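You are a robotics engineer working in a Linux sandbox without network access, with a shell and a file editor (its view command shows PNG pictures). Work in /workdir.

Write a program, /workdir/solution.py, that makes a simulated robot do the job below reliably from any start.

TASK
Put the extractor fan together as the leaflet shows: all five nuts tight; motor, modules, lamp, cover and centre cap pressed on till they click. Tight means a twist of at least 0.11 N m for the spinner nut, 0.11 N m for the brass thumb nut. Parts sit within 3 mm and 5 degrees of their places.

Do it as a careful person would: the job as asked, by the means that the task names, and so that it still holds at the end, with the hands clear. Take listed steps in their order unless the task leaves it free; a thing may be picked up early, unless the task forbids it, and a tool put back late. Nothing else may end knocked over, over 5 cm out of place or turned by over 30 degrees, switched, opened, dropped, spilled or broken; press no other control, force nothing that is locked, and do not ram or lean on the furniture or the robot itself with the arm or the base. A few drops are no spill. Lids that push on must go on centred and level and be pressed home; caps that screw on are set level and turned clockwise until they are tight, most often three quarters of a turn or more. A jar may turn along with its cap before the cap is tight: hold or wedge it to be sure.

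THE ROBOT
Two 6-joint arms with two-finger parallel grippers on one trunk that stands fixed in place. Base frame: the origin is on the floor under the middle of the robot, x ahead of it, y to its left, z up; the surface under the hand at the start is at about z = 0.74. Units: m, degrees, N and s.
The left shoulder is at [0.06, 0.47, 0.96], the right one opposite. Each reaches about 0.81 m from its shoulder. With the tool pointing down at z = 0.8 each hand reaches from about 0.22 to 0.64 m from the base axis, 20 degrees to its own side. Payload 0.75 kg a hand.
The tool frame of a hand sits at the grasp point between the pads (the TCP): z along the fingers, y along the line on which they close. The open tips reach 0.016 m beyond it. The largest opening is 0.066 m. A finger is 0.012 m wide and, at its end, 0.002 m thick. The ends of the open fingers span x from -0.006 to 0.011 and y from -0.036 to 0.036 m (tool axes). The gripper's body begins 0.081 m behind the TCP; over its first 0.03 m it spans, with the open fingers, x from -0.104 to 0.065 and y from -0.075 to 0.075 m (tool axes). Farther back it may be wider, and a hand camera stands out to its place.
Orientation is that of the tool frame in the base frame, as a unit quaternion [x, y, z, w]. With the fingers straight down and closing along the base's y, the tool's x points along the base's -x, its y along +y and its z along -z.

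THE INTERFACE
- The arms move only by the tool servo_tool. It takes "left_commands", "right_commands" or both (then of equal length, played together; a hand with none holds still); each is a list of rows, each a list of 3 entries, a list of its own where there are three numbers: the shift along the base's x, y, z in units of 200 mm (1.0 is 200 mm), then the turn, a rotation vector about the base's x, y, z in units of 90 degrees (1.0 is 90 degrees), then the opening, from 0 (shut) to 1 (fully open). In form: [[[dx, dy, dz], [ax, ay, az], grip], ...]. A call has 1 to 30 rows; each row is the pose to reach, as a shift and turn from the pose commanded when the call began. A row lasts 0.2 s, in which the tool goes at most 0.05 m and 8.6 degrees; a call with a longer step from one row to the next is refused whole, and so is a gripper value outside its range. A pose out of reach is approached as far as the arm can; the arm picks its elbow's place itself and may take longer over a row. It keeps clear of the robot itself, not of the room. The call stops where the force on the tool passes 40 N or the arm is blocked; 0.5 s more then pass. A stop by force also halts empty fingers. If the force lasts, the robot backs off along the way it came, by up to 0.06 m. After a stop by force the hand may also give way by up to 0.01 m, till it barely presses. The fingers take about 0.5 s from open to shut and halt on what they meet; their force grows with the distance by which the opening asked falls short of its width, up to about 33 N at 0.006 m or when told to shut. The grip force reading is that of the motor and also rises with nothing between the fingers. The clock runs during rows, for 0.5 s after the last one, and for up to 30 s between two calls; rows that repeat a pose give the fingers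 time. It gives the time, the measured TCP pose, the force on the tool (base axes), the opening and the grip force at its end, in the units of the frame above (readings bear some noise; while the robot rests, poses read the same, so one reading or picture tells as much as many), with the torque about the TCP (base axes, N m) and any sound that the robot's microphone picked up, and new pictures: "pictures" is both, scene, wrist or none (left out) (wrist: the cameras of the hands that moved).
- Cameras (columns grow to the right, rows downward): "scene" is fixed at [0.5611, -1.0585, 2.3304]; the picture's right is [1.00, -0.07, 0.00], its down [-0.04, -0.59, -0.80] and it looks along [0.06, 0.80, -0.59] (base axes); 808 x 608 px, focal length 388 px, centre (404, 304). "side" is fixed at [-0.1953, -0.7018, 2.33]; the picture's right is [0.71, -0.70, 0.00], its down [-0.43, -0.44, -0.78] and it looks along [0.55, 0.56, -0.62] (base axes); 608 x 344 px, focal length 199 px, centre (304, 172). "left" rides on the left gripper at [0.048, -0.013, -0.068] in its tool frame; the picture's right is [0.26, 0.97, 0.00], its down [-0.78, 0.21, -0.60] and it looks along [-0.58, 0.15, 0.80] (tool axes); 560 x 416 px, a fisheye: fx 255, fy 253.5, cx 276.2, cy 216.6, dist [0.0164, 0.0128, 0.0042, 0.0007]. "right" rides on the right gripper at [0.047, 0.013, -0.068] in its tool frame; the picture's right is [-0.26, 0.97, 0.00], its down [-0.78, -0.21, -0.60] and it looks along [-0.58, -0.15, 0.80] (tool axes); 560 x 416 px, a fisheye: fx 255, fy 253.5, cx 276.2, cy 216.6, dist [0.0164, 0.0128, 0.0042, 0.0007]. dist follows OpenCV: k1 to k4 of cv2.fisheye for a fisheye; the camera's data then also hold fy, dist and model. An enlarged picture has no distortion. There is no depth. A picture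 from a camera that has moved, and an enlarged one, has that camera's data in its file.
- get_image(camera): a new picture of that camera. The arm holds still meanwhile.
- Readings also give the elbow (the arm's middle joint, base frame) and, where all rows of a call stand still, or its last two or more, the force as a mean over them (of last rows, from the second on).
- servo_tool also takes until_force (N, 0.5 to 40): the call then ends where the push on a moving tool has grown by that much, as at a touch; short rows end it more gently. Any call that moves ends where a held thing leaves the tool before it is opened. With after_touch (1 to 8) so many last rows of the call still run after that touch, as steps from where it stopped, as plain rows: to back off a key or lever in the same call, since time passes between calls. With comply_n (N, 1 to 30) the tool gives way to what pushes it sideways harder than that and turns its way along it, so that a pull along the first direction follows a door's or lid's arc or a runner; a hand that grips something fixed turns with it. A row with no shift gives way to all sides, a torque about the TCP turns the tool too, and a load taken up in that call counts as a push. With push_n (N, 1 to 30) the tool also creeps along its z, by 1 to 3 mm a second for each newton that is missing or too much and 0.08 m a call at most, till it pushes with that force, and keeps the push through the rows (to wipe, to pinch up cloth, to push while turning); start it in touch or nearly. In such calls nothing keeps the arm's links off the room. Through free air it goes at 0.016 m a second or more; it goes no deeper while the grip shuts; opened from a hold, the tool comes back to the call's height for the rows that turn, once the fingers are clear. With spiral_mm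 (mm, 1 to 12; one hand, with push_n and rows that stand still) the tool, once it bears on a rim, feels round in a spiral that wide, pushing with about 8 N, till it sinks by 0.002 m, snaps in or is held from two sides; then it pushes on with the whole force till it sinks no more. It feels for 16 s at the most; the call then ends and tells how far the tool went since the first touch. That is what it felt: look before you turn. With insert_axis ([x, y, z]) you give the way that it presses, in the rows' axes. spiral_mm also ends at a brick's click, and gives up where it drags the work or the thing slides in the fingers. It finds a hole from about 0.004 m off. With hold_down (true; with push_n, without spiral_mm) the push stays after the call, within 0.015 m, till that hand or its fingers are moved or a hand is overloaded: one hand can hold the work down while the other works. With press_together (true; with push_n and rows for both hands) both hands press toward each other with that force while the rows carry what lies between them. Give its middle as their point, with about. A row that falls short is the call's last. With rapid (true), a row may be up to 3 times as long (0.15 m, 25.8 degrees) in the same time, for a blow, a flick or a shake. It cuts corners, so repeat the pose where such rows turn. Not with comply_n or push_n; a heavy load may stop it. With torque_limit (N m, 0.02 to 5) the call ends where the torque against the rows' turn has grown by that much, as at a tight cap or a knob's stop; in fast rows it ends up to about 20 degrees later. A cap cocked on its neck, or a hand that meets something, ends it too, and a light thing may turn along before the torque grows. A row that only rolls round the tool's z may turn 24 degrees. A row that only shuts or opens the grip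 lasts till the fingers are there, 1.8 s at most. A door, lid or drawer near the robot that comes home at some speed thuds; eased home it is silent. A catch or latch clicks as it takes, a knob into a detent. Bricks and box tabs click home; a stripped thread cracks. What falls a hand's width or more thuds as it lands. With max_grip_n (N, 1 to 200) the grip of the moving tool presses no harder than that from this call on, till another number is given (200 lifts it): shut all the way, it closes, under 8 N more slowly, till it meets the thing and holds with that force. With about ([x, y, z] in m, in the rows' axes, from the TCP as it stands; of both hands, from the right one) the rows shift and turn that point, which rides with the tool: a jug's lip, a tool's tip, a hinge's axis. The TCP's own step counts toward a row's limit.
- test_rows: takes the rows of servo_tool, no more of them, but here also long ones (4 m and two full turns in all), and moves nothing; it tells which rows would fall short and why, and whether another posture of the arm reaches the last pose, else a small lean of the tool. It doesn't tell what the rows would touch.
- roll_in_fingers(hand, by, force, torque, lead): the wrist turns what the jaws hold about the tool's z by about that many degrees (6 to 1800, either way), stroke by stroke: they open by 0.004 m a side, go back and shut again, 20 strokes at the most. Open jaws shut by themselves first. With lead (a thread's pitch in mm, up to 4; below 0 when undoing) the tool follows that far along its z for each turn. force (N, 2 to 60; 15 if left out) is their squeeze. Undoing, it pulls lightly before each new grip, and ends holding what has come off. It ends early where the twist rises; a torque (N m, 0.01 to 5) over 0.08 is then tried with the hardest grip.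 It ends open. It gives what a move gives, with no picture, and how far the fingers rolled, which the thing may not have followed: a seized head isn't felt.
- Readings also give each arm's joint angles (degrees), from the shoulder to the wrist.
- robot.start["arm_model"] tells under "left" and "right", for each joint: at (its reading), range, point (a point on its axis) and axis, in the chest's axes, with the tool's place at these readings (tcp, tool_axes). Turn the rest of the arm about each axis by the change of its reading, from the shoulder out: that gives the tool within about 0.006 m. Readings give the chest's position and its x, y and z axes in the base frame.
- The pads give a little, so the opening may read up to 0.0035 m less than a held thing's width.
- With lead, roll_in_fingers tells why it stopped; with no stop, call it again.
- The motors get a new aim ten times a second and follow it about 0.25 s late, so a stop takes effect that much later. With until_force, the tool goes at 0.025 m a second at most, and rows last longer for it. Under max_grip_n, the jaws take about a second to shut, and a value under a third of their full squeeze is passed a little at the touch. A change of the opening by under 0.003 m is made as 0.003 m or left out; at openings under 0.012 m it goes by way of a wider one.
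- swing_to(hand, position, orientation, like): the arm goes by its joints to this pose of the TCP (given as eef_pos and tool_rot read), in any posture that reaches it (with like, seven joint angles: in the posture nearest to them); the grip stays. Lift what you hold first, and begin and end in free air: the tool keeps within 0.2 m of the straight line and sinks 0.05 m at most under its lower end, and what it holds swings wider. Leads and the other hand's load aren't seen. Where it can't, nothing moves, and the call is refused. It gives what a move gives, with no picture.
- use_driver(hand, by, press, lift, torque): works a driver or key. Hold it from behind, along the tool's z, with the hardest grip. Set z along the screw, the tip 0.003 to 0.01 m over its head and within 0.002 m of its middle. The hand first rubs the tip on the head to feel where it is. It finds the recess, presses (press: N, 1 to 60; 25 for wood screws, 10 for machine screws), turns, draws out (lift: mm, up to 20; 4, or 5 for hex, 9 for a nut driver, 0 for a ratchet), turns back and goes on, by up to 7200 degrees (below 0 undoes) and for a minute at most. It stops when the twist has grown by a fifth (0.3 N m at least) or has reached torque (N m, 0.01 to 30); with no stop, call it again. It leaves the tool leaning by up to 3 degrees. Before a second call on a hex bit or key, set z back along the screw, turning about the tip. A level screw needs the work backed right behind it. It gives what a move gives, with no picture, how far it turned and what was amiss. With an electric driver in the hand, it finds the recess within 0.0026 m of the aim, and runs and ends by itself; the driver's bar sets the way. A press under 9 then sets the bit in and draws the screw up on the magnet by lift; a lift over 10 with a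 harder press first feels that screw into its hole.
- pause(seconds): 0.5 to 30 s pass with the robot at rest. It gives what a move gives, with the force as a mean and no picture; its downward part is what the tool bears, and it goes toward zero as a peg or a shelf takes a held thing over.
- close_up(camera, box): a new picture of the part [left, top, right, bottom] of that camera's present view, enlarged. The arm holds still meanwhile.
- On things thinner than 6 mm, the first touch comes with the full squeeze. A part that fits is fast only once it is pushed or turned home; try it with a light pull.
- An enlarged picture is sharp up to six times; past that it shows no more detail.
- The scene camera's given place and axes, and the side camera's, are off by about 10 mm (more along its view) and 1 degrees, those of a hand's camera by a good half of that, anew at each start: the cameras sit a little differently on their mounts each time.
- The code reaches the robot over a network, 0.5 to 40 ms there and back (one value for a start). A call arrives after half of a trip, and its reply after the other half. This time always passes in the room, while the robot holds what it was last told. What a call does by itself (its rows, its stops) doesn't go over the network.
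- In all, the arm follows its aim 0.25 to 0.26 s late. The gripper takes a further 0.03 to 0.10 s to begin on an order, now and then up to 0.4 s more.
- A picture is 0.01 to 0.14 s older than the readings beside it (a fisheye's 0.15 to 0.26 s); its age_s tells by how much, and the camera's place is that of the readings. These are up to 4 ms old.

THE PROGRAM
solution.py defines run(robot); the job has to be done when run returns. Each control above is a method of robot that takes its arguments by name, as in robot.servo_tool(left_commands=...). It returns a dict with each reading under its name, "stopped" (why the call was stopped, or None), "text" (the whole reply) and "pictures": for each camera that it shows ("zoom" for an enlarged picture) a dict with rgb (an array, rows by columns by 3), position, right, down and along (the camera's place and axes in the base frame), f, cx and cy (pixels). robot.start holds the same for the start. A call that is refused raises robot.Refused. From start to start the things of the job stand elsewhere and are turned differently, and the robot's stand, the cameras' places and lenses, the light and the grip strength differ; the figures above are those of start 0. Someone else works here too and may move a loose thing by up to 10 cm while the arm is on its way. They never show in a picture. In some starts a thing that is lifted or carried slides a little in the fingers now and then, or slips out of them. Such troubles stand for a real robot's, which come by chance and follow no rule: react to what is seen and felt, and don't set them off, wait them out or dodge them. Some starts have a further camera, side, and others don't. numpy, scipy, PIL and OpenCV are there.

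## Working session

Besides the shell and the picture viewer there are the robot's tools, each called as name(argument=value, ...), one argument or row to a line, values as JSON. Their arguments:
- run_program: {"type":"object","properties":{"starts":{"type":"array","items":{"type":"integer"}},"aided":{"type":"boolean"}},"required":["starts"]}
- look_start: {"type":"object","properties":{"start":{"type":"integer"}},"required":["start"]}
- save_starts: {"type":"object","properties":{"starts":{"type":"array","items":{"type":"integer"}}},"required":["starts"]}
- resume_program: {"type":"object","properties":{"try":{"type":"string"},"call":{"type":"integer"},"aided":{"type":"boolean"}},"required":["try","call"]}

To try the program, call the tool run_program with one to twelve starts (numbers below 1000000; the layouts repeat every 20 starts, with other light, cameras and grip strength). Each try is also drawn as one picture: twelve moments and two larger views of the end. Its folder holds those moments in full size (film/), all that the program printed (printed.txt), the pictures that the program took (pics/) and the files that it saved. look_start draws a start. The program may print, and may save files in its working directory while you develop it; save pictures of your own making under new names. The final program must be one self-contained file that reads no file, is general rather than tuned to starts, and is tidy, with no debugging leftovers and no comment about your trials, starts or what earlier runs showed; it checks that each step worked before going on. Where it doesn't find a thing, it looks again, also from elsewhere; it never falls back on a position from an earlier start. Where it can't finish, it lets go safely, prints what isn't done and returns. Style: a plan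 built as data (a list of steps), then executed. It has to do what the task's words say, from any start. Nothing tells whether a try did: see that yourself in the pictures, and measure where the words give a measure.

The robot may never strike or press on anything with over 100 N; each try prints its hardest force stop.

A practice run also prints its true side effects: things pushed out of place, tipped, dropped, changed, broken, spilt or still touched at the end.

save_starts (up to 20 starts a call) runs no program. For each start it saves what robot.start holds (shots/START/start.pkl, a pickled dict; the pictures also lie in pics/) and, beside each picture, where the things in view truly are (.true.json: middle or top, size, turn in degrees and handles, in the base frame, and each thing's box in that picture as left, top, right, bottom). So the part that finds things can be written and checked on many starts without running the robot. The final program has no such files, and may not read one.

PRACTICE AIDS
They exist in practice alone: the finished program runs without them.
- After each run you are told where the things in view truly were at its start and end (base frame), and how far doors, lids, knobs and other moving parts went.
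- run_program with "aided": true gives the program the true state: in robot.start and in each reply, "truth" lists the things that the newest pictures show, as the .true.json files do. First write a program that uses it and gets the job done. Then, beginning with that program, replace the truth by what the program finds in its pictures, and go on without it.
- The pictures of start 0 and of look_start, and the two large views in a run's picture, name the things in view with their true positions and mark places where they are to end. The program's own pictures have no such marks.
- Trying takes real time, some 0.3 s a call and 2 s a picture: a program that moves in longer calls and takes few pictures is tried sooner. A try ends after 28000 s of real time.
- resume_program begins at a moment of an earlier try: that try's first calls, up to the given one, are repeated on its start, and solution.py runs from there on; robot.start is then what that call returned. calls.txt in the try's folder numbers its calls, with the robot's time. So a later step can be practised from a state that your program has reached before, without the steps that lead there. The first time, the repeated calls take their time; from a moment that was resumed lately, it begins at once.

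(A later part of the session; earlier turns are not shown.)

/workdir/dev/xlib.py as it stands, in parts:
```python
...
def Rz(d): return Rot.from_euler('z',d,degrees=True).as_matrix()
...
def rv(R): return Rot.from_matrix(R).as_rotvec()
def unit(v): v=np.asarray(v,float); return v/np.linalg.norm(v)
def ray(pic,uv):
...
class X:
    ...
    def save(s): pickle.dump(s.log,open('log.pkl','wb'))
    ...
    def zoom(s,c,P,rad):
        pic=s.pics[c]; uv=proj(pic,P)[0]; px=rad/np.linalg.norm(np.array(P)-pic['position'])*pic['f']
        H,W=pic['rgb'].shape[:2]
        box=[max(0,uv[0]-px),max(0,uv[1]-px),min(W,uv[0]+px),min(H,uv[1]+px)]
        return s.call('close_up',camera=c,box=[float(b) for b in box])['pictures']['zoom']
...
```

```bash
cd /workdir; cat > dev/io_.py <<'E'
import json,numpy as np,cv2,glob,os
from PIL import Image
def load(f):
    f=f[:-4] if f.endswith('.png') else f
    p=json.load(open(f+'.json'))
    for k in ('position','right','down','along','dist'):
        if k in p: p[k]=np.array(p[k])
    p['rgb']=np.array(Image.open(f+'.png').convert('RGB'))
    return p
E
cd dev; python3 - <<'E'
from xlib import *
from io_ import *
p=load('../runs/002_start0/pics/003_zoom')
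K=np.array([[p['f'],0,p['cx']],[0,p['f'],p['cy']],[0,0,1]])
Rc=np.array([p['right'],p['down'],p['along']])
def at(uv,z):
    d=ray(p,uv)[0]; return p['position']+d*(z-p['position'][2])/d[2]
cs=np.array([at(u,0.748) for u in [(151,195),(619,188),(613,511),(111,518)]])
c=cs.mean(0); ex=unit(cs[1]+cs[2]-cs[0]-cs[3]); ey=np.cross([0,0,1],ex)
def L(uv,z): q=at(uv,0.74+z)-c; return np.round([q@ex*1000,q@ey*1000],1)
print([L(u,.008) for u in [(151,195),(619,188),(613,511),(111,518)]], L((613,521),0))
for n,uv,zs in [('post base',(443,238),[.008]),('post base',(429,472),[.008]),('post top',(439,162),[.05,.06,.065,.07]),('post top',(425,397),[.05,.06,.065,.07]),('post top',(153,401),[.06,.065]),('stud',(436,139),[.075,.079]),('stud',(422,372),[.079]),('stud',(150,377),[.079]),('stud',(179,143),[.079]),
 ('duct l',(178,279),[.055,.06,.065]),('duct r',(424,279),[.06]),('duct t',(303,171),[.06]),('duct b',(299,387),[.06]),('duct in l',(186,279),[.06]),('duct base b',(305,459),[.008]),
 ('cup l',(252,335),[.015,.02,.025]),('cup r',(361,335),[.02]),('cup in l',(261,335),[.02]),('cup t',(308,286),[.02]),
 ('sock',(511,206),[.014,.016]),('sock',(586,205),[.016]),('sock',(582,386),[.016]),('sock',(503,387),[.016]),('sock foot',(582,395),[.008]),
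 ('bay',(522,217),[.016]),('bay',(574,217),[.016]),('bay',(572,285),[.016]),('bay2',(519,326),[.016]),('bay2',(570,373),[.016]),
 ('lamp l',(517,453),[.016]),('lamp r',(565,453),[.016]),('lamp in',(526,453),[.016])]:
    print(n,[(z,L(uv,z).tolist()) for z in zs])
E
```

```text
[array([-108.1,   79.1]), array([107.1,  79.3]), array([107.8, -79.3]), array([-106.8,  -79.1])] [107.6 -79.2]
post base [(0.008, [27.5, 54.5])]
post base [(0.008, [27.9, -60.1])]
post top [(0.05, [27.3, 65.2]), (0.06, [28.3, 58.2]), (0.065, [28.7, 54.7]), (0.07, [29.2, 51.3])]
post top [(0.05, [28.0, -50.7]), (0.06, [29.0, -56.9]), (0.065, [29.4, -60.0]), (0.07, [29.9, -63.1])]
post top [(0.06, [-86.4, -56.9]), (0.065, [-85.5, -60.0])]
stud [(0.075, [27.7, 59.7]), (0.079, [28.0, 56.8])]
stud [(0.079, [28.8, -57.2])]
stud [(0.079, [-85.7, -57.7])]
stud [(0.079, [-86.1, 56.6])]
duct l [(0.055, [-83.0, 4.4]), (0.06, [-82.2, 1.1]), (0.065, [-81.4, -2.2])]
duct r [(0.06, [25.1, -0.6])]
duct t [(0.06, [-32.3, 54.6])]
duct b [(0.06, [-25.0, -51.4])]
duct in l [(0.06, [-78.7, 1.1])]
duct base b [(0.008, [-26.1, -53.2])]
cup l [(0.015, [-53.8, 2.3]), (0.02, [-53.1, -0.9]), (0.025, [-52.4, -4.1])]
cup r [(0.02, [-4.9, -1.6])]
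cup in l [(0.02, [-49.1, -0.9])]
cup t [(0.02, [-30.4, 23.1])]
sock [(0.014, [58.2, 66.5]), (0.016, [58.3, 65.2])]
sock [(0.016, [92.5, 65.2])]
sock [(0.016, [93.3, -25.4])]
sock [(0.016, [58.7, -25.3])]
sock foot [(0.008, [93.0, -24.7])]
bay [(0.016, [63.6, 59.4])]
bay [(0.016, [87.2, 59.0])]
bay [(0.016, [87.4, 24.3])]
bay2 [(0.016, [64.5, 4.2])]
bay2 [(0.016, [87.8, -19.1])]
lamp l [(0.016, [66.1, -56.7])]
lamp r [(0.016, [86.8, -57.0])]
lamp in [(0.016, [70.0, -56.7])]
```

```bash
cd /workdir/dev; cat > mfit.py <<'E'
"""dev toolkit: parametrised edge models and bundle fit"""
from xlib import *
from io_ import *
from scipy.optimize import least_squares
def pose(R=np.eye(3),t=(0,0,0)):
    T=np.eye(4); T[:3,:3]=R; T[:3,3]=t; return T
def inv(T): return pose(T[:3,:3].T,-T[:3,:3].T@T[:3,3])
def app(T,P): return P@T[:3,:3].T+T[:3,3]
def exp6(v): return pose(Rot.from_rotvec(v[3:]).as_matrix(),v[:3])
def campose(p):
    U,_,V=np.linalg.svd(np.array([p['right'],p['down'],p['along']]).T); return pose(U@V,p['position'])
def pc(pic,c):
    if pic.get('model')=='fisheye':
        r=np.hypot(c[:,0],c[:,1]); t=np.arctan2(r,c[:,2]); k=pic['dist']
        s=t*(1+k[0]*t**2+k[1]*t**4+k[2]*t**6+k[3]*t**8)/np.maximum(r,1e-12)
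    else: s=1/np.maximum(c[:,2],1e-4)
    return np.c_[pic['cx']+pic['f']*c[:,0]*s,pic['cy']+pic.get('fy',pic['f'])*c[:,1]*s]-OFF
OFF=0.5
class Shape:
    def __init__(s,counts=None,sp=2.5):
        s.P=[];s.T=[];s.walls=[];s.tubes=[];s.boxes=[];s.counts=[];s.given=counts;s.sp=sp;s.tag=[]
    def n(s,L):
        k=s.given[len(s.counts)] if s.given else max(3,int(L/s.sp)); s.counts.append(k); return (np.arange(k)+.5)/k
    def circle(s,x,y,r,z):
        a=s.n(max(2*np.pi*r,s.sp*16))*2*np.pi; s.P.append(np.c_[x+r*np.cos(a),y+r*np.sin(a),0*a+z]); s.T.append(np.c_[-np.sin(a),np.cos(a),0*a])
    def line(s,a,b):
        a=np.array(a,float);b=np.array(b,float);t=s.n(np.linalg.norm(b-a)); s.P.append(a+t[:,None]*(b-a)); s.T.append(np.tile(unit(b-a),(len(t),1)))
    def wall(s,x,y,r,z0,z1): s.walls.append((x,y,r,z0+(z1-z0)*s.n(abs(z1-z0)*2)))
    def rect(s,x,y,w,h,z):
        c=[(x-w/2,y-h/2,z),(x+w/2,y-h/2,z),(x+w/2,y+h/2,z),(x-w/2,y+h/2,z)]
        for i in range(4): s.line(c[i],c[(i+1)%4])
    def solid(s,x,y,w,h,z0,z1): s.boxes.append((np.array([x,y,(z0+z1)/2]),np.array([w,h,z1-z0])/2))
    def box(s,x,y,w,h,z0,z1,foot=True,solid=True):
        s.rect(x,y,w,h,z1)
        if foot: s.rect(x,y,w,h,z0)
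        for a in(-1,1):
            for b in(-1,1): s.line((x+a*w/2,y+b*h/2,z0),(x+a*w/2,y+b*h/2,z1))
        if solid: s.solid(x,y,w,h,z0,z1)
    def tube(s,x,y,ri,ro,z0,z1,foot=True):
        s.tubes.append((x,y,ri,ro,z0,z1)); s.circle(x,y,ro,z1); s.wall(x,y,ro,z0,z1)
        if foot: s.circle(x,y,ro,z0)
        if ri: s.circle(x,y,ri,z1)
    def samples(s,eye):
        P=list(s.P);T=list(s.T)
        for x,y,r,z in s.walls:
            d=eye[:2]-(x,y); D=np.hypot(*d); a0=np.arctan2(d[1],d[0]); da=np.arccos(min(1,r/D))
            for a in (a0+da,a0-da):
                P.append(np.c_[0*z+x+r*np.cos(a),0*z+y+r*np.sin(a),z]); T.append(np.tile([0,0,1.],(len(z),1)))
        return np.concatenate(P),np.concatenate(T)
    def hides(s,P,eye,e=0.25):
        D=eye-P; D=np.where(np.abs(D)<1e-9,1e-9,D); hid=np.zeros(len(P),bool)
        for c,h in s.boxes:
            a=(c-h+e-P)/D;b=(c+h-e-P)/D
            hid|=np.maximum(np.minimum(a,b).max(1),0)<np.minimum(np.maximum(a,b).min(1),1)
        A=D[:,0]**2+D[:,1]**2
        for x,y,ri,ro,z0,z1 in s.tubes:
            a=(z0+e-P[:,2])/D[:,2];b=(z1-e-P[:,2])/D[:,2]
            px=P[:,0]-x;py=P[:,1]-y;m=-(px*D[:,0]+py*D[:,1])/A;q=m*m-(px*px+py*py)/A
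            w=np.sqrt(np.maximum(q+(ro-e)**2/A,0))
            lo=np.maximum(np.maximum(np.minimum(a,b),m-w),0);hi=np.minimum(np.minimum(np.maximum(a,b),m+w),1)
            h=lo<hi
            if ri:
                w=np.sqrt(np.maximum(q+(ri+e)**2/A,0)); h&=~((lo>=m-w)&(hi<=m+w))
            hid|=h
        return hid
def prep(pic,blur=0.8):
    if 'lab' not in pic:
        pic['lab']=cv2.GaussianBlur(cv2.cvtColor(pic['rgb'].astype(np.float32)/255,cv2.COLOR_RGB2Lab),(0,0),blur)
    return pic['lab']
def visible(pic,sh,T):
    eye=inv(T)[:3,3]; P,Tn=sh.samples(eye); c=app(T,P); uv=pc(pic,c); t=pc(pic,app(T,P+0.05*Tn))-uv
    L=np.linalg.norm(t,axis=1); n=np.c_[-t[:,1],t[:,0]]/np.maximum(L,1e-9)[:,None]
    H,W=pic['rgb'].shape[:2]
    ok=~sh.hides(P,eye)&(uv[:,0]>3)&(uv[:,1]>3)&(uv[:,0]<W-4)&(uv[:,1]<H-4)&(c[:,2]>5)
    if 'mask' in pic: ok[ok]&=~pic['mask'][uv[ok,1].astype(int),uv[ok,0].astype(int)]
    return np.flatnonzero(ok),uv[ok],n[ok]
def search(pic,uv,n,rng):
    lab=prep(pic); k=np.arange(-np.ceil(rng*2)-2,np.ceil(rng*2)+3)*0.5; t=np.c_[n[:,1],-n[:,0]]
    prof=0
    for a in(-2,-1,0,1,2):
        q=(uv[:,None]+k[None,:,None]*n[:,None]+a*t[:,None]).astype(np.float32)
        prof=prof+cv2.remap(lab,q[...,0],q[...,1],cv2.INTER_LINEAR,borderMode=cv2.BORDER_REPLICATE)/5
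    g=np.linalg.norm(prof[:,2:]-prof[:,:-2],axis=2); k=k[1:-1]
    pk=(g[:,1:-1]>=g[:,:-2])&(g[:,1:-1]>g[:,2:])
    sc=pk*(g[:,1:-1]/(g[:,1:-1]+2.0))**2*np.exp(-0.5*(k[1:-1]/(rng*0.6))**2)
    j=sc.argmax(1)+1; i=np.arange(len(j)); a,b,c=g[i,j-1],g[i,j],g[i,j+1]
    off=k[j]+0.5*np.clip(0.5*(a-c)/np.minimum(a-2*b+c,-1e-6),-.5,.5)
    w=np.where(sc.max(1)>0,(b/(b+2.0))**2,0)*(b>0.5)
    return off,w
def fitpose(pic,sh,T,rngs=(12,8,6,4,3,2,2),prior=None):
    for rng in rngs:
        idx,uv,n=visible(pic,sh,T)
        if len(idx)<10: return T,0
        off,w=search(pic,uv,n,rng); m=uv+off[:,None]*n
        P=sh.samples(inv(T)[:3,3])[0][idx]
        for it in range(4):
            r=((pc(pic,app(T,P))-m)*n).sum(1)
            J=np.stack([(((pc(pic,app(T@exp6(e*1e-4),P))-m)*n).sum(1)-r)/1e-4 for e in np.eye(6)],1)
            W=w/(1+(r/(rng*0.25))**2)
            H=J.T@(J*W[:,None])+np.diag([1e-2]*3+[10]*3)
            if prior is not None: H=H+np.diag(prior)
            T=T@exp6(-np.linalg.solve(H,J.T@(W*r)))
    return T,np.mean((np.abs(r)<0.7)*(w>0))
def coarse(pic,sh,T,span=60,step=3):
    lab=cv2.GaussianBlur(prep(pic),(0,0),1.5); gx=cv2.Sobel(lab,cv2.CV_32F,1,0)/8; gy=cv2.Sobel(lab,cv2.CV_32F,0,1)/8
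    a=(gx*gx-gy*gy).sum(2);b=2*(gx*gy).sum(2);m=np.hypot(a,b)+1.0
    a=cv2.GaussianBlur(a/m,(0,0),2);b=cv2.GaussianBlur(b/m,(0,0),2)
    best=(-9,None);H,W=a.shape
    idx,_,n=visible(pic,sh,T);P=sh.samples(inv(T)[:3,3])[0][idx][::2];n=n[::2];c2=n[:,0]**2-n[:,1]**2;s2=2*n[:,0]*n[:,1]
    v=unit(T[:3,3]);u1=unit(np.cross(v,[1,0,0]));u2=np.cross(v,u1)
    for ro in (-.04,0,.04):
      for dz in (-8,0,8):
        c0=app(pose(Rot.from_rotvec(v*ro).as_matrix(),v*dz)@T,P)
        for i in np.arange(-span,span+1,step):
            for j in np.arange(-span,span+1,step):
                Rm=Rot.from_rotvec((u1*i+u2*j)*0.002).as_matrix();uv=np.rint(pc(pic,c0@Rm.T)).astype(int)
                x=np.clip(uv[:,0],0,W-1);y=np.clip(uv[:,1],0,H-1);s=(a[y,x]*c2+b[y,x]*s2).mean()
                if s>best[0]: best=(s,pose(Rm)@pose(Rot.from_rotvec(v*ro).as_matrix(),v*dz)@T)
    return best[1]
def draw(pic,sh,T,sc=2):
    im=cv2.resize(pic['rgb'],None,fx=sc,fy=sc,interpolation=cv2.INTER_CUBIC)
    idx,uv,n=visible(pic,sh,T)
    for p in (uv+.5)*sc-.5: cv2.circle(im,tuple(np.rint(p*16).astype(int)),14,(255,0,255),-1,cv2.LINE_AA,4)
    return im
def bundle(pics,Ts,build,par,free,rngs=(4,3,2,2),verbose=True):
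    par=dict(par);Ts=list(Ts)
    for rng in rngs:
        sh=build(par,None);cnt=sh.counts;shs=[build({**par,k:par[k]+0.01},cnt) for k in free]
        H=np.zeros((len(free),len(free)));g=np.zeros(len(free));keep=[];rs=[]
        for pic,T in zip(pics,Ts):
            idx,uv,n=visible(pic,sh,T);off,w=search(pic,uv,n,rng);m=uv+off[:,None]*n;eye=inv(T)[:3,3]
            f=lambda s,T:((pc(pic,app(T,s.samples(eye)[0][idx]))-m)*n).sum(1)
            r=f(sh,T);W=w/(1+(r/(rng*.25))**2);rs.append(r[w>0])
            A=np.stack([(f(sh,T@exp6(e*1e-4))-r)/1e-4 for e in np.eye(6)],1);B=np.stack([(f(s,T)-r)/.01 for s in shs],1)
            Ai=np.linalg.inv(A.T@(A*W[:,None])+1e-3*np.eye(6));AB=A.T@(B*W[:,None]);Ar=A.T@(W*r)
            H+=B.T@(B*W[:,None])-AB.T@Ai@AB;g+=B.T@(W*r)-AB.T@Ai@Ar;keep.append((Ai,AB,Ar))
        d=-np.linalg.solve(H+1e-1*np.eye(len(free)),g)*1.3
        for k,v in zip(free,d): par[k]+=v
        Ts=[T@exp6(-Ai@(Ar+AB@d)) for T,(Ai,AB,Ar) in zip(Ts,keep)]
    if verbose: print('med',np.median(np.abs(np.concatenate(rs))),{k:round(float(v),2) for k,v in par.items()})
    return par,Ts
def mm(T): T=T.copy(); T[:3,3]*=1000; return T
def fingermask(pic):
    g=cv2.GaussianBlur(pic['rgb'],(0,0),1.5).max(2)<50
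    g=cv2.morphologyEx(g.astype(np.uint8),cv2.MORPH_OPEN,np.ones((15,15)))
    pic['mask']=cv2.dilate(g,np.ones((9,9)))>0
E
cat > m_h.py <<'E'
from mfit import *
def build(p,cnt):
    s=Shape(cnt); t=p['t']; dx=p['dx']
    s.box(0,0,216,160,p['foot'],t,solid=False)
    for x,y,w,h in((-108+12,0,24,160),(108-42,0,84,160),(0,66,216,28),(0,-66,216,28)): s.solid(x,y,w,h,p['foot'],t)
    s.tubes.append((dx,0,p['dri'],76,p['foot'],t))
    s.tube(dx,0,p['dri'],p['dro'],t,p['dz']); s.circle(dx,0,p['dri'],p['dlow'])
    s.tube(dx,0,p['cri'],p['cro'],p['cz0'],p['cz'],foot=False); s.circle(dx,0,p['cri'],p['cfl']); s.tubes.append((dx,0,0,p['cro'],0,p['cfl']))
    for a in(-1,1):
        for b in(-1,1):
            x=dx+a*p['ps'];y=b*p['ps']; s.tube(x,y,0,p['pr'],t,p['pz']); s.tube(x,y,0,p['sr'],p['pz'],p['sz'],foot=False)
    sx=p['sx'];s.box(sx,p['sy'],p['sw'],p['sl'],t,p['skz'],solid=False)
    for y,w,l in((p['b1y'],p['b1w'],p['b1l']),(p['b2y'],p['b2w'],p['b2l'])): s.rect(sx,y,w,l,p['skz']); s.rect(sx,y,w,l,p['bfl'])
    ys=[p['sy']-p['sl']/2,p['b2y']-p['b2l']/2,p['b2y']+p['b2l']/2,p['b1y']-p['b1l']/2,p['b1y']+p['b1l']/2,p['sy']+p['sl']/2]
    for a,b in zip(ys[::2],ys[1::2]): s.solid(sx,(a+b)/2,p['sw'],b-a,t-1,p['skz'])
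    for a in(-1,1): s.solid(sx+a*(p['sw']+p['b1w'])/4,p['sy'],(p['sw']-p['b1w'])/2,p['sl'],t-1,p['skz'])
    s.tube(p['lx'],p['ly'],p['lri'],p['lro'],t,p['lz']); s.circle(p['lx'],p['ly'],p['lri'],p['lfl'])
    return s
par=dict(t=8,foot=0,dx=-28.5,dri=50,dro=53.5,dz=60,dlow=0,cri=20.5,cro=24,cz0=4,cz=18,cfl=8,ps=57.3,pr=7,pz=62,sr=2.5,sz=79,sx=76,sy=20,sw=35,sl=91,skz=16,b1y=42,b1w=23,b1l=35,b2y=-7.5,b2w=23,b2l=23,bfl=8,lx=76,ly=-57,lri=7.3,lro=10.4,lz=16,lfl=8)
if __name__=='__main__':
    fs=sorted(glob.glob('../runs/005_start0/pics/*zoom.png'))[:28]
    pics=[load(f) for f in fs]; Th=mm(pose(Rz(-2),[.442,-.027,.74])); sh=build(par,None); Ts=[]
    for p in pics:
        fingermask(p); T=inv(mm(campose(p)))@Th; T=coarse(p,sh,T,step=5); T,q=fitpose(p,sh,T); Ts.append(T); print(round(q,2),end=' ')
    pickle.dump(Ts,open('/tmp/Ts.pkl','wb'))
    for i in range(4): par,Ts=bundle(pics,Ts,build,par,list(par),rngs=(5,4,3,3) if i<2 else (2,2,2,2))
    pickle.dump((par,Ts),open('/tmp/Ts.pkl','wb')); sh=build(par,None)
    Image.fromarray(np.hstack([draw(pics[i],sh,Ts[i])[100:1100,150:1050] for i in (3,11)])[::-1,::-1]).save('../pics/a.png')
E
time python3 m_h.py
```

```text
0.56 0.52 0.57 0.54 0.49 0.49 0.49 0.53 0.56 0.63 0.58 0.58 0.55 0.56 0.56 0.36 0.56 0.49 0.53 0.55 0.54 0.59 0.57 0.59 0.55 0.56 0.53 0.5 med 0.24883332848549405 {'t': 7.52, 'foot': -2.02, 'dx': -29.92, 'dri': 49.87, 'dro': 53.4, 'dz': 61.55, 'dlow': -2.04, 'cri': 20.3, 'cro': 23.77, 'cz0': 4.0, 'cz': 17.19, 'cfl': 15.98, 'ps': 58.04, 'pr': 6.85, 'pz': 61.27, 'sr': 2.44, 'sz': 77.79, 'sx': 76.19, 'sy': 20.06, 'sw': 34.6, 'sl': 91.85, 'skz': 15.21, 'b1y': 42.06, 'b1w': 23.39, 'b1l': 35.28, 'b2y': -7.96, 'b2w': 23.35, 'b2l': 23.33, 'bfl': 8.01, 'lx': 76.05, 'ly': -58.06, 'lri': 7.29, 'lro': 10.54, 'lz': 14.6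, 'lfl': 7.63}
med 0.2038677781820123 {'t': 7.56, 'foot': -1.66, 'dx': -29.99, 'dri': 49.86, 'dro': 53.39, 'dz': 61.56, 'dlow': -2.08, 'cri': 20.32, 'cro': 23.78, 'cz0': 4.0, 'cz': 17.16, 'cfl': 16.42, 'ps': 58.04, 'pr': 6.86, 'pz': 61.29, 'sr': 2.45, 'sz': 76.89, 'sx': 76.16, 'sy': 20.05, 'sw': 34.62, 'sl': 91.86, 'skz': 15.2, 'b1y': 42.06, 'b1w': 23.39, 'b1l': 35.28, 'b2y': -7.97, 'b2w': 23.36, 'b2l': 23.33, 'bfl': 8.02, 'lx': 76.01, 'ly': -58.08, 'lri': 7.28, 'lro': 10.58, 'lz': 14.67, 'lfl': 7.61}
med 0.1847212761640345 {'t': 7.64, 'foot': -1.59, 'dx': -29.99, 'dri': 49.86, 'dro': 53.41, 'dz': 61.66, 'dlow': -1.98, 'cri': 20.32, 'cro': 23.78, 'cz0': 4.0, 'cz': 17.3, 'cfl': 16.52, 'ps': 58.04, 'pr': 6.86, 'pz': 61.38, 'sr': 2.5, 'sz': 75.75, 'sx': 76.15, 'sy': 20.06, 'sw': 34.58, 'sl': 91.81, 'skz': 15.32, 'b1y': 42.05, 'b1w': 23.4, 'b1l': 35.3, 'b2y': -7.97, 'b2w': 23.37, 'b2l': 23.37, 'bfl': 8.11, 'lx': 76.04, 'ly': -58.1, 'lri': 7.26, 'lro': 10.68, 'lz': 14.87, 'lfl': 7.61}
med 0.18364439904689697 {'t': 7.64, 'foot': -1.59, 'dx': -29.99, 'dri': 49.86, 'dro': 53.41, 'dz': 61.66, 'dlow': -1.97, 'cri': 20.32, 'cro': 23.78, 'cz0': 4.0, 'cz': 17.3, 'cfl': 16.52, 'ps': 58.04, 'pr': 6.86, 'pz': 61.39, 'sr': 2.5, 'sz': 75.66, 'sx': 76.15, 'sy': 20.06, 'sw': 34.58, 'sl': 91.81, 'skz': 15.33, 'b1y': 42.05, 'b1w': 23.4, 'b1l': 35.31, 'b2y': -7.97, 'b2w': 23.37, 'b2l': 23.37, 'bfl': 8.11, 'lx': 76.04, 'ly': -58.1, 'lri': 7.26, 'lro': 10.68, 'lz': 14.88, 'lfl': 7.62}
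real	0m26.722s
user	0m39.291s
sys	0m0.384s
```

View /workdir/pics/a.png

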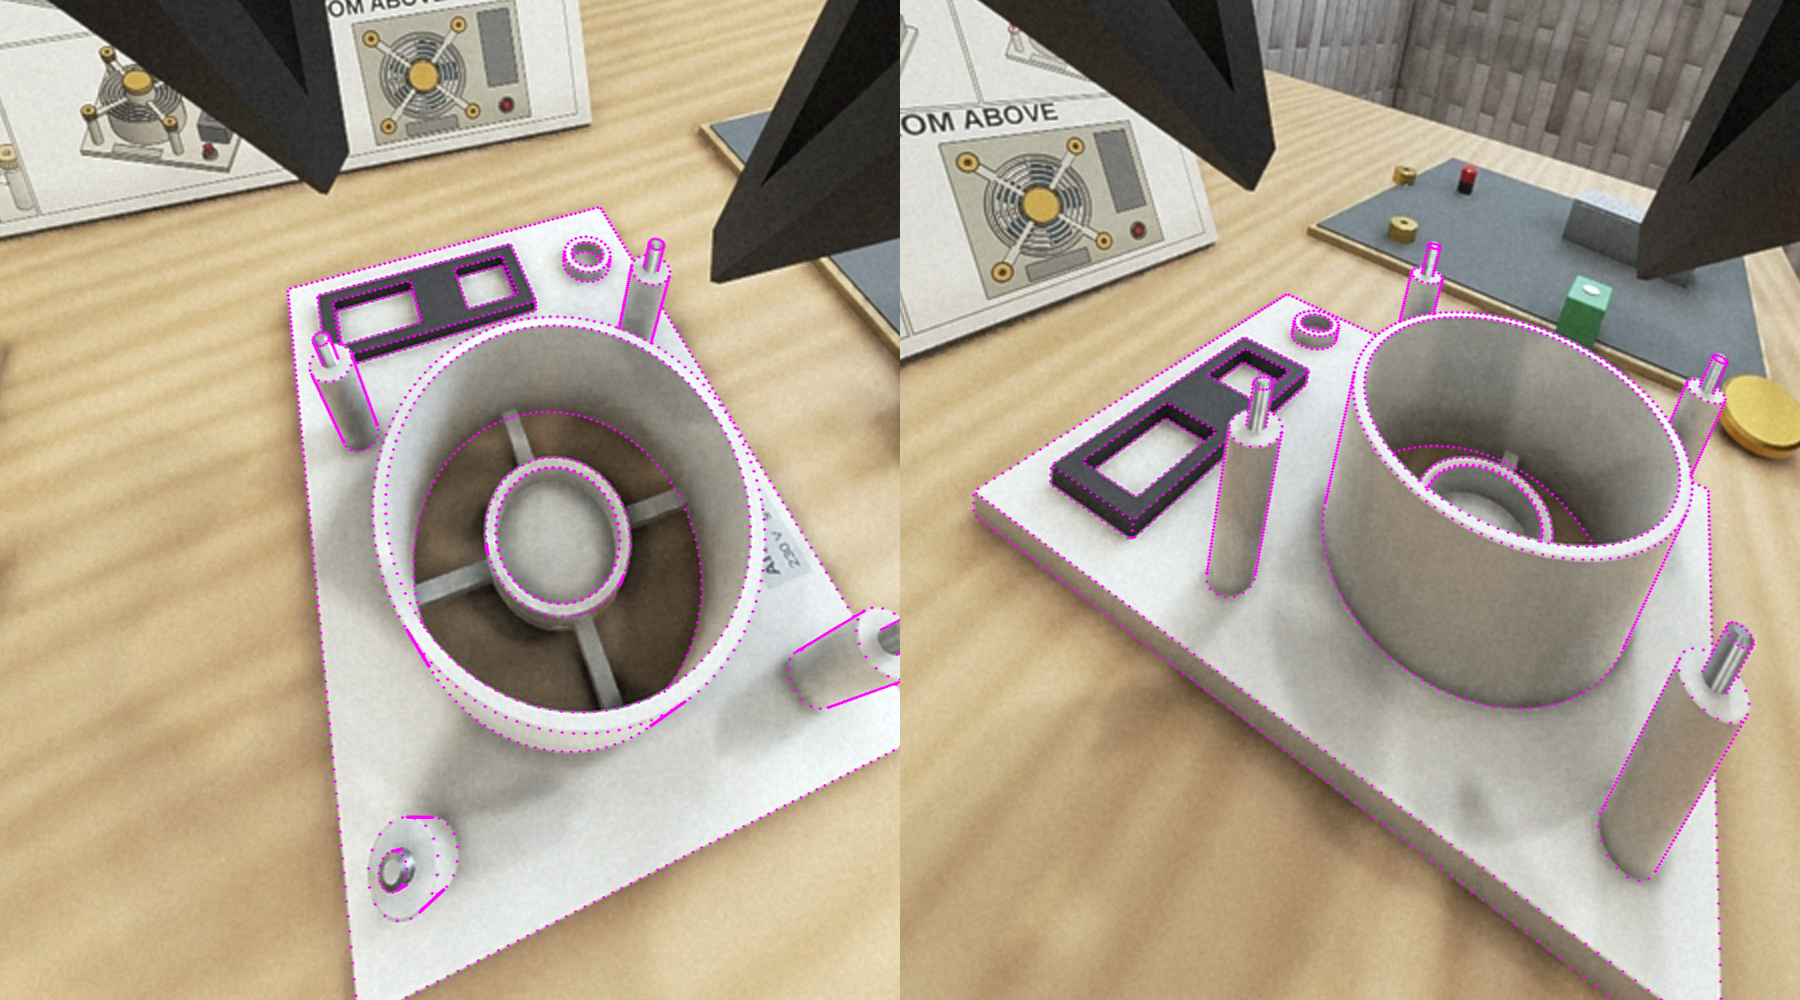

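```bash
cd /workdir/dev; cat > kin.py <<'E'
from mfit import *
AM=pickle.load(open('../shots/0/start.pkl','rb'))['arm_model']
def screws(h,q,AM=AM):
    m=AM[h];T=np.eye(4);out=[]
    for i in (0,1,3,4,5,6):
        a=unit(m['axis'][i]);p=np.array(m['point'][i])+[0,0,.96]
        out.append((T[:3,:3]@a,app(T,p)))
        R=Rot.from_rotvec(a*np.radians(q[i]-m['at'][i])).as_matrix();T=T@pose(R,p-R@p)
    return out,T@pose(np.array(m['tool_axes']).T,np.array(m['tcp'])+[0,0,.96])
def views(run,kind='zoom'):
    """pictures with the readings that belong to them"""
    L=pickle.load(open(run+'/log.pkl','rb'));fs=sorted(f for f in glob.glob(run+'/pics/*.png') if not os.path.basename(f).startswith('000'))
    st={};out=[];k=0;prev={}
    for n,a,r in L:
        for h in('left','right'):
            if h+'_commands' in a and h+'_joint angles' in st: prev[h]=st[h+'_joint angles']
        st.update(r)
        for c in r.get('pictures',{}):
            f=fs[k];k+=1
            if c==kind or (kind=='fish' and c in('left','right')): out.append((f,a.get('camera'),dict(st),prev.get(a.get('camera'))))
    return out
def toolpose(st,h): return pose(Rot.from_quat(st[h+'_tool_rot']).as_matrix(),st[h+'_eef_pos'])
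E
python3 - <<'E'
from kin import *
par,Ts=pickle.load(open('/tmp/Ts.pkl','rb'))
V=views('../runs/005_start0')[:28]
Th=pose(Rz(-2),[.442,-.027,.7423])
D=[]
for (f,h,st,pv),T in zip(V,Ts):
    p=load(f);T=T.copy();T[:3,3]/=1000
    Cr=campose(p);Ct=Th@inv(T);q=st[h+'_joint angles'];sc,F=screws(h,q);Tr=toolpose(st,h)
    D.append((h,q,Cr,T,sc,Tr))
    print(h[0],np.delete(q,2),'dpos',np.round((Ct[:3,3]-Cr[:3,3])*1000,1),'drot',np.round(np.degrees(rv(Ct[:3,:3]@Cr[:3,:3].T)),1),'fk',np.round((F[:3,3]-Tr[:3,3])*1000,1), np.round((inv(Tr)@Cr)[:3,3]*1000,1))
def model(x,d,mode):
    h,q,Cr,T,sc,Tr=d;y=x[3+(h=='right')*18:][:18];E=np.eye(4)
    for i,(a,p) in enumerate(sc):
        tau=a@np.cross(Tr[:3,3]-0.1*Tr[:3,2]-p,[0,0,-1])
        R=Rot.from_rotvec(a*(y[i]+mode*y[12+i]*tau)).as_matrix();E=E@pose(R,p-R@p)
    return E@Cr@exp6(y[6:12])
for mode in (0,1):
    def res(x):
        H=Th@pose(Rz(x[2]),[x[0],x[1],0]);r=[]
        for d in D:
            e=inv(H)@model(x,d,mode)@d[3];r+=list(e[:3,3]*1000)+list(np.degrees(rv(e[:3,:3]))*3)
        return np.r_[r,x[:2]*1000,x[2],x[3:]*3]
    s=least_squares(res,np.zeros(39));r=res(s.x)[:168].reshape(-1,6)/[1,1,1,3,3,3]
    print(r.std(0));print(s.x[:3])
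    for k in(0,18): y=s.x[3+k:];print(np.degrees(y[:6]).round(2),(y[6:9]*1000).round(1),np.degrees(y[9:12]).round(2),y[12:18].round(3))
print(r.round(1))
E
```

```text
l [ 49.4  56.7  16.1   4.3 110.4  50.6] dpos [-12.6  10.    4. ] drot [ 1.3  3.2 -0.3] fk [ 0.3  0.4 -0.2] [ 45.9 -13.1 -69. ]
l [ 67.9  42.8  60.5 -29.8  68.2  76.5] dpos [-9.8  6.7 -1.7] drot [1.1 2.1 1.5] fk [ 0.1 -0.2 -0.2] [ 45.8 -12.8 -67.8]
l [54.9 35.4 69.6 -4.2 57.2 17.1] dpos [-8.6 15.5  1.2] drot [0.7 2.1 0.8] fk [ 0.2  0.3 -0.6] [ 45.9 -11.9 -68.3]
l [ 40.   28.3  88.2  37.6  41.6 -63.3] dpos [-0.9 17.6 -3.8] drot [-0.3  1.7  0.2] fk [-0.1 -0.1  0.6] [ 46.3 -11.1 -68.5]
l [ 48.5  60.7  16.9   8.4  96.3 -60.6] dpos [ 6.2 22.2 -4.5] drot [ 1.   2.6 -0.1] fk [ 0.1  0.4 -0.1] [ 47.9 -11.2 -68.2]
l [ 48.6  60.9  15.7   8.3  96.8 -61.8] dpos [ 7.3 21.7  1.9] drot [ 0.2  1.7 -0.3] fk [-0.2 -0.2  0.7] [ 47.5 -10.9 -68.9]
l [ 48.7  61.1  15.4   8.   97.  -61.7] dpos [ 7.6 21.5  2. ] drot [ 0.2  1.7 -0.3] fk [-0.  -0.2  0.2] [ 47.5 -11.1 -68.8]
l [ 51.9  61.3  16.3   2.6  96.3 -48.4] dpos [ 6.1 22.3  5.1] drot [ 0.2  1.9 -0.5] fk [0.1 0.1 0.1] [ 47.4 -10.8 -68.6]
l [ 51.9  59.9  19.    2.5  95.2 -45.2] dpos [ 4.8 21.3  4.2] drot [ 0.4  1.8 -0.2] fk [-0.   0.2 -0.3] [ 47.3 -10.7 -68.7]
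l [ 52.1  60.6  13.6   1.3  98.2 -33. ] dpos [ 2.  23.1  3.6] drot [ 0.4  1.9 -0.6] fk [0.2 0.1 0.3] [ 46.9 -11.  -68.6]
l [56.6 61.3 15.8 -8.3 94.7 20.5] dpos [-9.3 16.5  4.1] drot [ 0.8  2.2 -0.2] fk [ 0.  -0.3  0.1] [ 45.9 -12.1 -68.5]
l [56.6 61.3 15.7 -8.3 94.7 20.5] dpos [-9.4 16.2  3.9] drot [0.7 2.2 0.1] fk [ 0.1 -0.3  0.6] [ 45.9 -12.1 -68.5]
l [ 56.3  20.9 112.1 -61.5   8.4  69. ] dpos [-2.3 14.9 -5.9] drot [0.9 1.  3. ] fk [-0.2  0.1 -0.5] [ 46.1 -11.7 -67.6]
l [53.  51.7 24.5 -2.2 89.9 11.1] dpos [-8.1 17.5 -1.6] drot [ 1.3  2.6 -0. ] fk [0.2 0.3 0.1] [ 45.6 -11.5 -69. ]
r [ 47.1  58.8  15.5   4.9 110.3  48.5] dpos [ 3.7 -0.7 -3. ] drot [-0.9  2.6 -1.6] fk [-0.4  0.2 -0.1] [ 47.   12.  -67.7]
r [ 65.4  32.1  80.4 -31.9  59.7  79.1] dpos [ 7.5 -0.3  0.1] drot [ 0.6  1.9 -2.7] fk [-0.2 -0.2 -0.3] [ 47.2  11.9 -67.3]
r [51.  26.6 83.4 -2.2 51.6 12.8] dpos [2.1 2.3 0.1] drot [ 0.   2.7 -2.2] fk [-0.4 -0.4 -0.4] [ 47.8  12.  -67.5]
r [ 34.7  22.1  97.6  41.5  41.3 -72.8] dpos [-2.2  3.   2.2] drot [ 0.3  3.  -1.4] fk [ 0.2 -0.2  0.1] [ 48.3  12.  -67.6]
r [ 48.7  60.9  16.1   0.7 103.  -71.3] dpos [-3.7 -3.8 -1.5] drot [-0.7  1.6 -1.7] fk [ 0.1 -0.1 -0.3] [ 48.4  12.4 -67.6]
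r [ 48.6  62.4  13.    1.2 104.7 -74.7] dpos [-4.7 -4.6 -1.2] drot [-0.7  1.5 -2. ] fk [-0.3  0.1 -0.2] [ 48.3  12.4 -67.5]
r [ 48.6  62.5  12.8   1.2 105.  -74.3] dpos [-4.1 -4.3 -1.4] drot [-0.7  1.5 -1.5] fk [-0.3  0.3 -0.2] [ 48.5  12.6 -67.3]
r [ 57.5  55.9  17.7 -12.5 104.4 -20.1] dpos [-0.8  0.  -1.9] drot [-0.4  1.8 -1.8] fk [ 0.5 -0.1 -0. ] [ 47.8  12.  -67.3]
r [40.2 43.8 45.6 13.  87.9 20.8] dpos [4.  2.3 1.8] drot [ 0.   2.7 -1.5] fk [-0.6  0.2 -0.2] [ 47.3  11.9 -67.6]
r [ 49.8  58.8  18.9  -2.  101.3  68.7] dpos [ 6.8 -0.9  0.1] drot [ 0.3  2.2 -1.7] fk [-0.1 -0.1  0.6] [ 46.9  12.1 -67.3]
r [ 58.   62.5  17.3 -15.7 101.7  94.6] dpos [ 8.  -3.3 -0.4] drot [ 0.6  1.7 -1.9] fk [-0.1  0.1  0.7] [ 47.   12.5 -67.2]
r [ 56.7  64.3  13.9 -12.9 102.8  86.3] dpos [ 7.5 -2.7 -0.7] drot [ 0.5  1.8 -1.9] fk [0.1 0.  0. ] [ 46.7  12.6 -67.5]
r [  50.6   13.4  131.8 -169.9   15.9  173.9] dpos [6.1 6.3 3.9] drot [ 2.6  2.2 -3.5] fk [ 0.  -0.1 -0.1] [ 47.8  11.9 -67.7]
r [  50.3   12.8  125.7 -143.1    4.2  147.6] dpos [6.1 1.9 0.6] drot [ 1.3  0.2 -2.1] fk [-0.2  0.2 -0.3] [ 47.8  11.9 -67.4]
[1.3709 1.766  2.1917 0.3717 0.3868 0.3211]
[ 0.0004 -0.0014 -0.1879]
[-0.69  0.26 -0.48  1.38  1.97 -4.82] [  0.6  -8.1 -11. ] [ 0.24  2.72 -3.27] [-0.  0. -0. -0.  0. -0.]
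[-0.76 -0.12  0.06  1.2   1.22 13.09] [-5.9  0.6  3.5] [ 0.68  6.87 -9.29] [0. 0. 0. 0. 0. 0.]
[1.1357 1.5532 2.0896 0.3422 0.361  0.3331]
[-0.0007 -0.0009 -0.2367]
[-0.66 -0.55  3.69  1.38  2.15 -2.03] [  3.6  -9.3 -10.1] [ 0.2   1.02 -1.03] [-0.     0.013 -0.213  0.031 -0.261  0.009]
[-0.6  -0.16  2.09  1.16  1.26 12.35] [-5.1  0.2  3.8] [ 0.69  6.29 -8.54] [-0.    -0.001 -0.116 -0.007 -0.081 -0.003]
[[ 1.  -2.7  3.9 -0.3 -0.5 -0. ]
 [-1.1  2.6 -1.4  0.3 -0.1  0.3]
 [ 0.6 -0.4  0.4 -0.  -0.3  0.1]
 [-0.3 -1.1 -0.   0.  -0.2 -0.1]
 [ 3.9 -3.8  6.4 -0.3 -0.8 -0.2]
 [-0.6 -0.1 -1.5  0.4  0.1 -0. ]
 [-0.7  0.1 -1.6  0.5  0.1  0. ]
 [-0.9  1.3 -3.5  0.7  0.1  0.4]
 [-1.5  1.5 -2.1  0.5  0.2  0.1]
 [-0.5  0.7 -1.6  0.5  0.1  0.5]
 [-1.   0.8 -1.5  0.2  0.1  0.5]
 [-1.2  1.  -1.4  0.3  0.1  0.1]
 [ 0.2  1.6 -1.   0.4 -0.8 -0.4]
 [ 2.2 -3.3  4.9 -0.6 -0.6  0.1]
 [ 1.7  3.8  2.8  0.6 -0.2 -0.1]
 [-0.  -0.9 -0.3 -0.1 -0.1 -0.2]
 [ 0.7  0.7  0.8  0.  -0.2 -0.1]
 [-0.   0.3 -0.4 -0.1 -0.2 -0.1]
 [-0.3  0.1 -0.2 -0.2 -0.1 -0.1]
 [-0.1  0.4 -0.5 -0.2 -0.   0.2]
 [-0.1  0.1 -0.4 -0.2 -0.1 -0.3]
 [-0.6 -1.2 -0.4 -0.2  0.  -0.3]
 [-0.7 -0.6 -0.4 -0.1 -0.2 -0.1]
 [-0.5 -0.5 -0.5 -0.1 -0.1 -0.2]
 [-0.8 -0.6 -0.3 -0.   0.  -0.2]
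 [-0.7 -0.4 -0.1 -0.1  0.1 -0.2]
 [-0.4 -0.9 -0.2 -0.7 -1.2  1.1]
 [ 0.9  0.4 -0.1  0.1  0.6 -0.8]]
```

```bash
cd /workdir/dev; python3 - <<'E'
from kin import *
par,Ts=pickle.load(open('/tmp/Ts.pkl','rb'))
V=views('../runs/005_start0')[:28]
Th=pose(Rz(-2),[.442,-.027,.7423])
D=[]
for (f,h,st,pv),T in zip(V,Ts):
    p=load(f);T=T.copy();T[:3,3]/=1000
    Cr=campose(p);q=st[h+'_joint angles'];sc,F=screws(h,q);Tr=toolpose(st,h)
    Fo=np.array(st[h+'_wrist_force']);M=np.array(st[h+'_moment'])
    tau=np.array([a@(M+np.cross(Tr[:3,3]-p,Fo)) for a,p in sc])
    D.append((h,q,Cr,T,sc,Tr,tau,np.delete(np.array(q)-pv,2)))
for h in('left','right'):
    A=[];b=[]
    for d in D:
        if d[0]==h: A.append(np.c_[d[5][:3,:3],np.eye(3)]);b.append(d[2][:3,3]-d[5][:3,3])
    s=np.linalg.lstsq(np.vstack(A),np.concatenate(b));print(s[0],np.sqrt(s[1]/42))
    print([np.degrees(rv(d[5][:3,:3].T@d[2][:3,:3])).round(1).tolist() for d in D if d[0]==h][:6])
M0={h:inv(d[5])@d[2] for d in D for h in [d[0]]}
def model(x,d,mode):
    h,q,Cr,T,sc,Tr,tau,dq=d;y=x[3+(h=='right')*12:][:12];z=x[27:];E=np.eye(4)
    for i,(a,p) in enumerate(sc):
        tg=a@np.cross(Tr[:3,3]-0.1*Tr[:3,2]-p,[0,0,-1])
        e=y[i]+z[i]*tg+z[6+i]*(tau[i]*.01 if mode==0 else np.sign(dq[i])*.01)
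        R=Rot.from_rotvec(a*e).as_matrix();E=E@pose(R,p-R@p)
    return E@Tr@M0[h]@exp6(y[6:12])
for mode in (0,1):
    def res(x):
        H=Th@pose(Rz(x[2]),[x[0],x[1],0]);r=[]
        for d in D:
            e=inv(H)@model(x,d,mode)@d[3];r+=list(e[:3,3]*1000)+list(np.degrees(rv(e[:3,:3]))*3)
        return np.r_[r,x[:2]*1000,x[2],x[3:27]*20,x[27:]*.3]
    s=least_squares(res,np.zeros(39));r=res(s.x)[:168].reshape(-1,6)/[1,1,1,3,3,3]
    print(r.std(0));print(s.x[:3],s.x[27:33],s.x[33:])
    for k in(0,12): y=s.x[3+k:];print(np.degrees(y[:6]).round(2),(y[6:9]*1000).round(1),np.degrees(y[9:12]).round(2))
    if mode==0:
        for d,e in zip(D,r): print(e.round(1),d[6].round(2),d[7].round(1))
E
```

```text
[ 0.0474 -0.0126 -0.0682  0.0016 -0.0003  0.0006] [0.0002]
[[-31.3, -24.0, 72.5], [-31.1, -24.0, 72.4], [-31.1, -24.0, 72.4], [-31.1, -24.0, 72.5], [-30.9, -24.0, 72.4], [-31.2, -23.9, 72.4]]
[ 0.0476  0.0126 -0.0677  0.0005 -0.0006 -0.0003] [0.0001]
[[-25.7, -33.3, 100.8], [-25.7, -33.3, 100.8], [-25.6, -33.4, 100.7], [-25.6, -33.4, 100.7], [-25.7, -33.3, 100.9], [-25.6, -33.4, 100.9]]
[1.0343 1.3276 1.8691 0.2952 0.3669 0.3413]
[-0.002 -0.001 -0.27 ] [ 0.      0.0019 -0.1984  0.0904 -0.2211  0.8244] [ 0.0127  0.0588  0.0585 -0.343   0.0557 -2.7182]
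[-0.72 -0.4   3.61  1.36  2.06 -0.98] [  3.8 -11.2  -9.8] [ 0.16  0.28 -0.2 ]
[-0.54 -0.93  4.2   1.05  1.15  1.28] [ 4.9 -1.4  5.7] [ 0.77 -0.23  0.42]
[ 1.3 -2.2  3.2 -0.4 -0.4  0. ] [ 0.35  1.52  2.33 -0.02  2.76  0.02] [ -2.6  32.9 -53.7   4.1  22.8  -1.4]
[-0.6  0.2  0.4 -0.2 -0.1  0.1] [ 1.57 -1.78 -5.33 -0.52 -3.87  0.01] [ 18.5 -13.9  44.4 -34.1 -42.2  25.9]
[ 0.2  1.2 -2.   0.2 -0.2  0. ] [ 0.78  4.43  3.49  0.27  0.97 -0.01] [-13.   -7.4   9.1  25.6 -11.  -59.4]
[ 1.1 -1.   0.5 -0.  -0.5 -0. ] [-1.12  0.21 -4.17  0.33 -2.97 -0.1 ] [-14.9  -7.1  18.6  41.8 -15.6 -80.4]
[ 3.3 -3.7  6.8 -0.4 -0.8 -0.2] [-0.06  1.51  2.58 -0.01  3.18 -0.  ] [  8.5  32.4 -71.3 -29.2  54.7   2.7]
[-1.8  0.8 -1.6  0.5  0.2 -0.2] [0.44 0.31 1.56 0.02 2.49 0.05] [ 0.1  0.2 -1.2 -0.1  0.5 -1.2]
[-1.3  1.2 -1.8  0.6  0.2  0. ] [ 0.17  0.78  1.66  0.11  2.28 -0.03] [ 0.1  0.2 -0.3 -0.3  0.2  0.1]
[-0.7  0.4 -2.7  0.5 -0.   0.4] [-0.8   0.49 -1.51 -0.21 -3.05 -0.02] [ 3.2  0.2  0.9 -5.4 -0.7 13.3]
[-1.1 -0.1 -0.6  0.1  0.1  0.2] [ 0.3  -0.78 -3.07  0.06 -4.41 -0.04] [ 0.  -1.4  2.7 -0.1 -1.1  3.2]
[-0.2 -0.1 -0.3  0.3 -0.   0.5] [-0.23 -1.7  -0.64  0.01  0.39 -0.05] [ 0.2  0.7 -5.4 -1.2  3.  12.2]
[-0.6  1.3 -1.8  0.2  0.1  0.5] [-0.53  0.98  1.99 -0.04  2.65 -0.01] [ 4.5  0.7  2.2 -9.6 -3.5 53.5]
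[-0.8  1.6 -1.6  0.3  0.1  0.1] [-0.57  0.9   1.83 -0.04  2.46  0.  ] [ 0.   0.  -0.1  0.   0.   0. ]
[ 0.1  1.2 -1.2  0.3 -0.7 -0.5] [ 1.15  2.1  -2.72 -0.06 -1.01  0.05] [ -0.3 -40.4  96.4 -53.2 -86.3  48.5]
[ 0.7 -1.6  2.2 -0.3 -0.4  0. ] [ 0.03  3.44  5.44 -0.02  5.44  0.02] [ -3.3  30.8 -87.6  59.3  81.5 -57.9]
[ 1.   2.4  2.3  0.4 -0.2 -0.1] [0.52 0.06 1.23 0.08 2.13 0.02] [ -4.3  36.4 -55.5   5.   24.   -2.7]
[ 0.1  0.5  0.1  0.3 -0.  -0. ] [ 1.58  0.2  -3.97 -0.27 -2.98  0.01] [ 18.3 -26.7  64.9 -36.8 -50.6  30.6]
[ 0.6  1.3 -0.6  0.2 -0.2 -0.2] [-0.18  4.06  3.31 -0.08  0.77 -0.06] [-14.4  -5.5   3.   29.7  -8.1 -66.3]
[ 0.5  0.5  0.1 -0.2 -0.5 -0. ] [-0.5  -0.66 -3.03  0.42 -1.54 -0.04] [-16.3  -4.5  14.2  43.7 -10.3 -85.6]
[-0.6 -0.6 -0.5 -0.4 -0.1 -0.2] [ 0.11  0.89  1.94  0.1   2.6  -0.03] [ 14.   38.8 -81.5 -40.8  61.7   1.5]
[-0.3  0.7  0.5 -0.2 -0.   0.4] [-0.31 -1.34 -0.42 -0.16  0.46  0.04] [-0.1  1.5 -3.1  0.5  1.7 -3.4]
[-0.1  0.7  0.7 -0.2 -0.1 -0.2] [-0.44 -1.3  -0.4  -0.2   0.47 -0.01] [ 0.   0.1 -0.2  0.   0.3  0.4]
[-1.3 -2.1 -0.9 -0.3  0.2 -0.3] [-0.52  1.    2.35 -0.01  3.15 -0.06] [  8.9  -6.6   4.9 -13.7  -0.6  54.2]
[ 0.9  0.3  0.4 -0.  -0.5 -0.2] [-0.44  0.05 -3.14 -0.05 -3.48 -0.06] [-17.3 -12.1  27.9  25.5 -16.5  40.9]
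[-1.1 -1.3 -0.9 -0.2  0.  -0.4] [-0.12  1.46  2.94  0.02  3.61 -0.08] [  9.6  15.  -26.7 -15.   13.4  47.9]
[-0.9 -1.2 -0.6 -0.1  0.1 -0.2] [-1.35  1.32  2.48 -0.15  3.17 -0.  ] [  8.2   3.7  -1.6 -13.7   0.4  25.9]
[-0.4 -0.1  0.  -0.   0.  -0. ] [-0.31  0.19  0.92 -0.15  1.55  0.03] [-1.3  1.8 -3.4  2.8  1.1 -8.3]
[-0.4 -0.2  0.6 -0.3 -1.3  1.1] [ 0.89  2.32 -2.1  -0.26  0.12 -0.12] [  -6.1  -50.9  117.9 -157.   -86.9   87.6]
[ 0.5 -1.  -1.6 -0.1  0.6 -0.7] [ 1.79  2.75  2.02 -0.03 -1.01 -0.02] [ -0.3  -0.6  -6.1  26.8 -11.7 -26.3]
[1.1117 1.3293 1.9955 0.3045 0.3782 0.3051]
[-0.0019 -0.0009 -0.1463] [-0.     -0.0232 -0.0468 -0.0033 -0.1405  0.658 ] [-0.0777  0.1566 -0.0966 -0.2317  0.2333 -0.0348]
[-0.72  0.52  0.83  1.45  1.98 -0.94] [  3.9 -11.2 -10.3] [ 0.29  0.47 -0.15]
[-0.61  0.05  1.45  1.18  1.16  0.89] [ 5.  -0.9  4.7] [ 0.8  -0.4   0.58]
```

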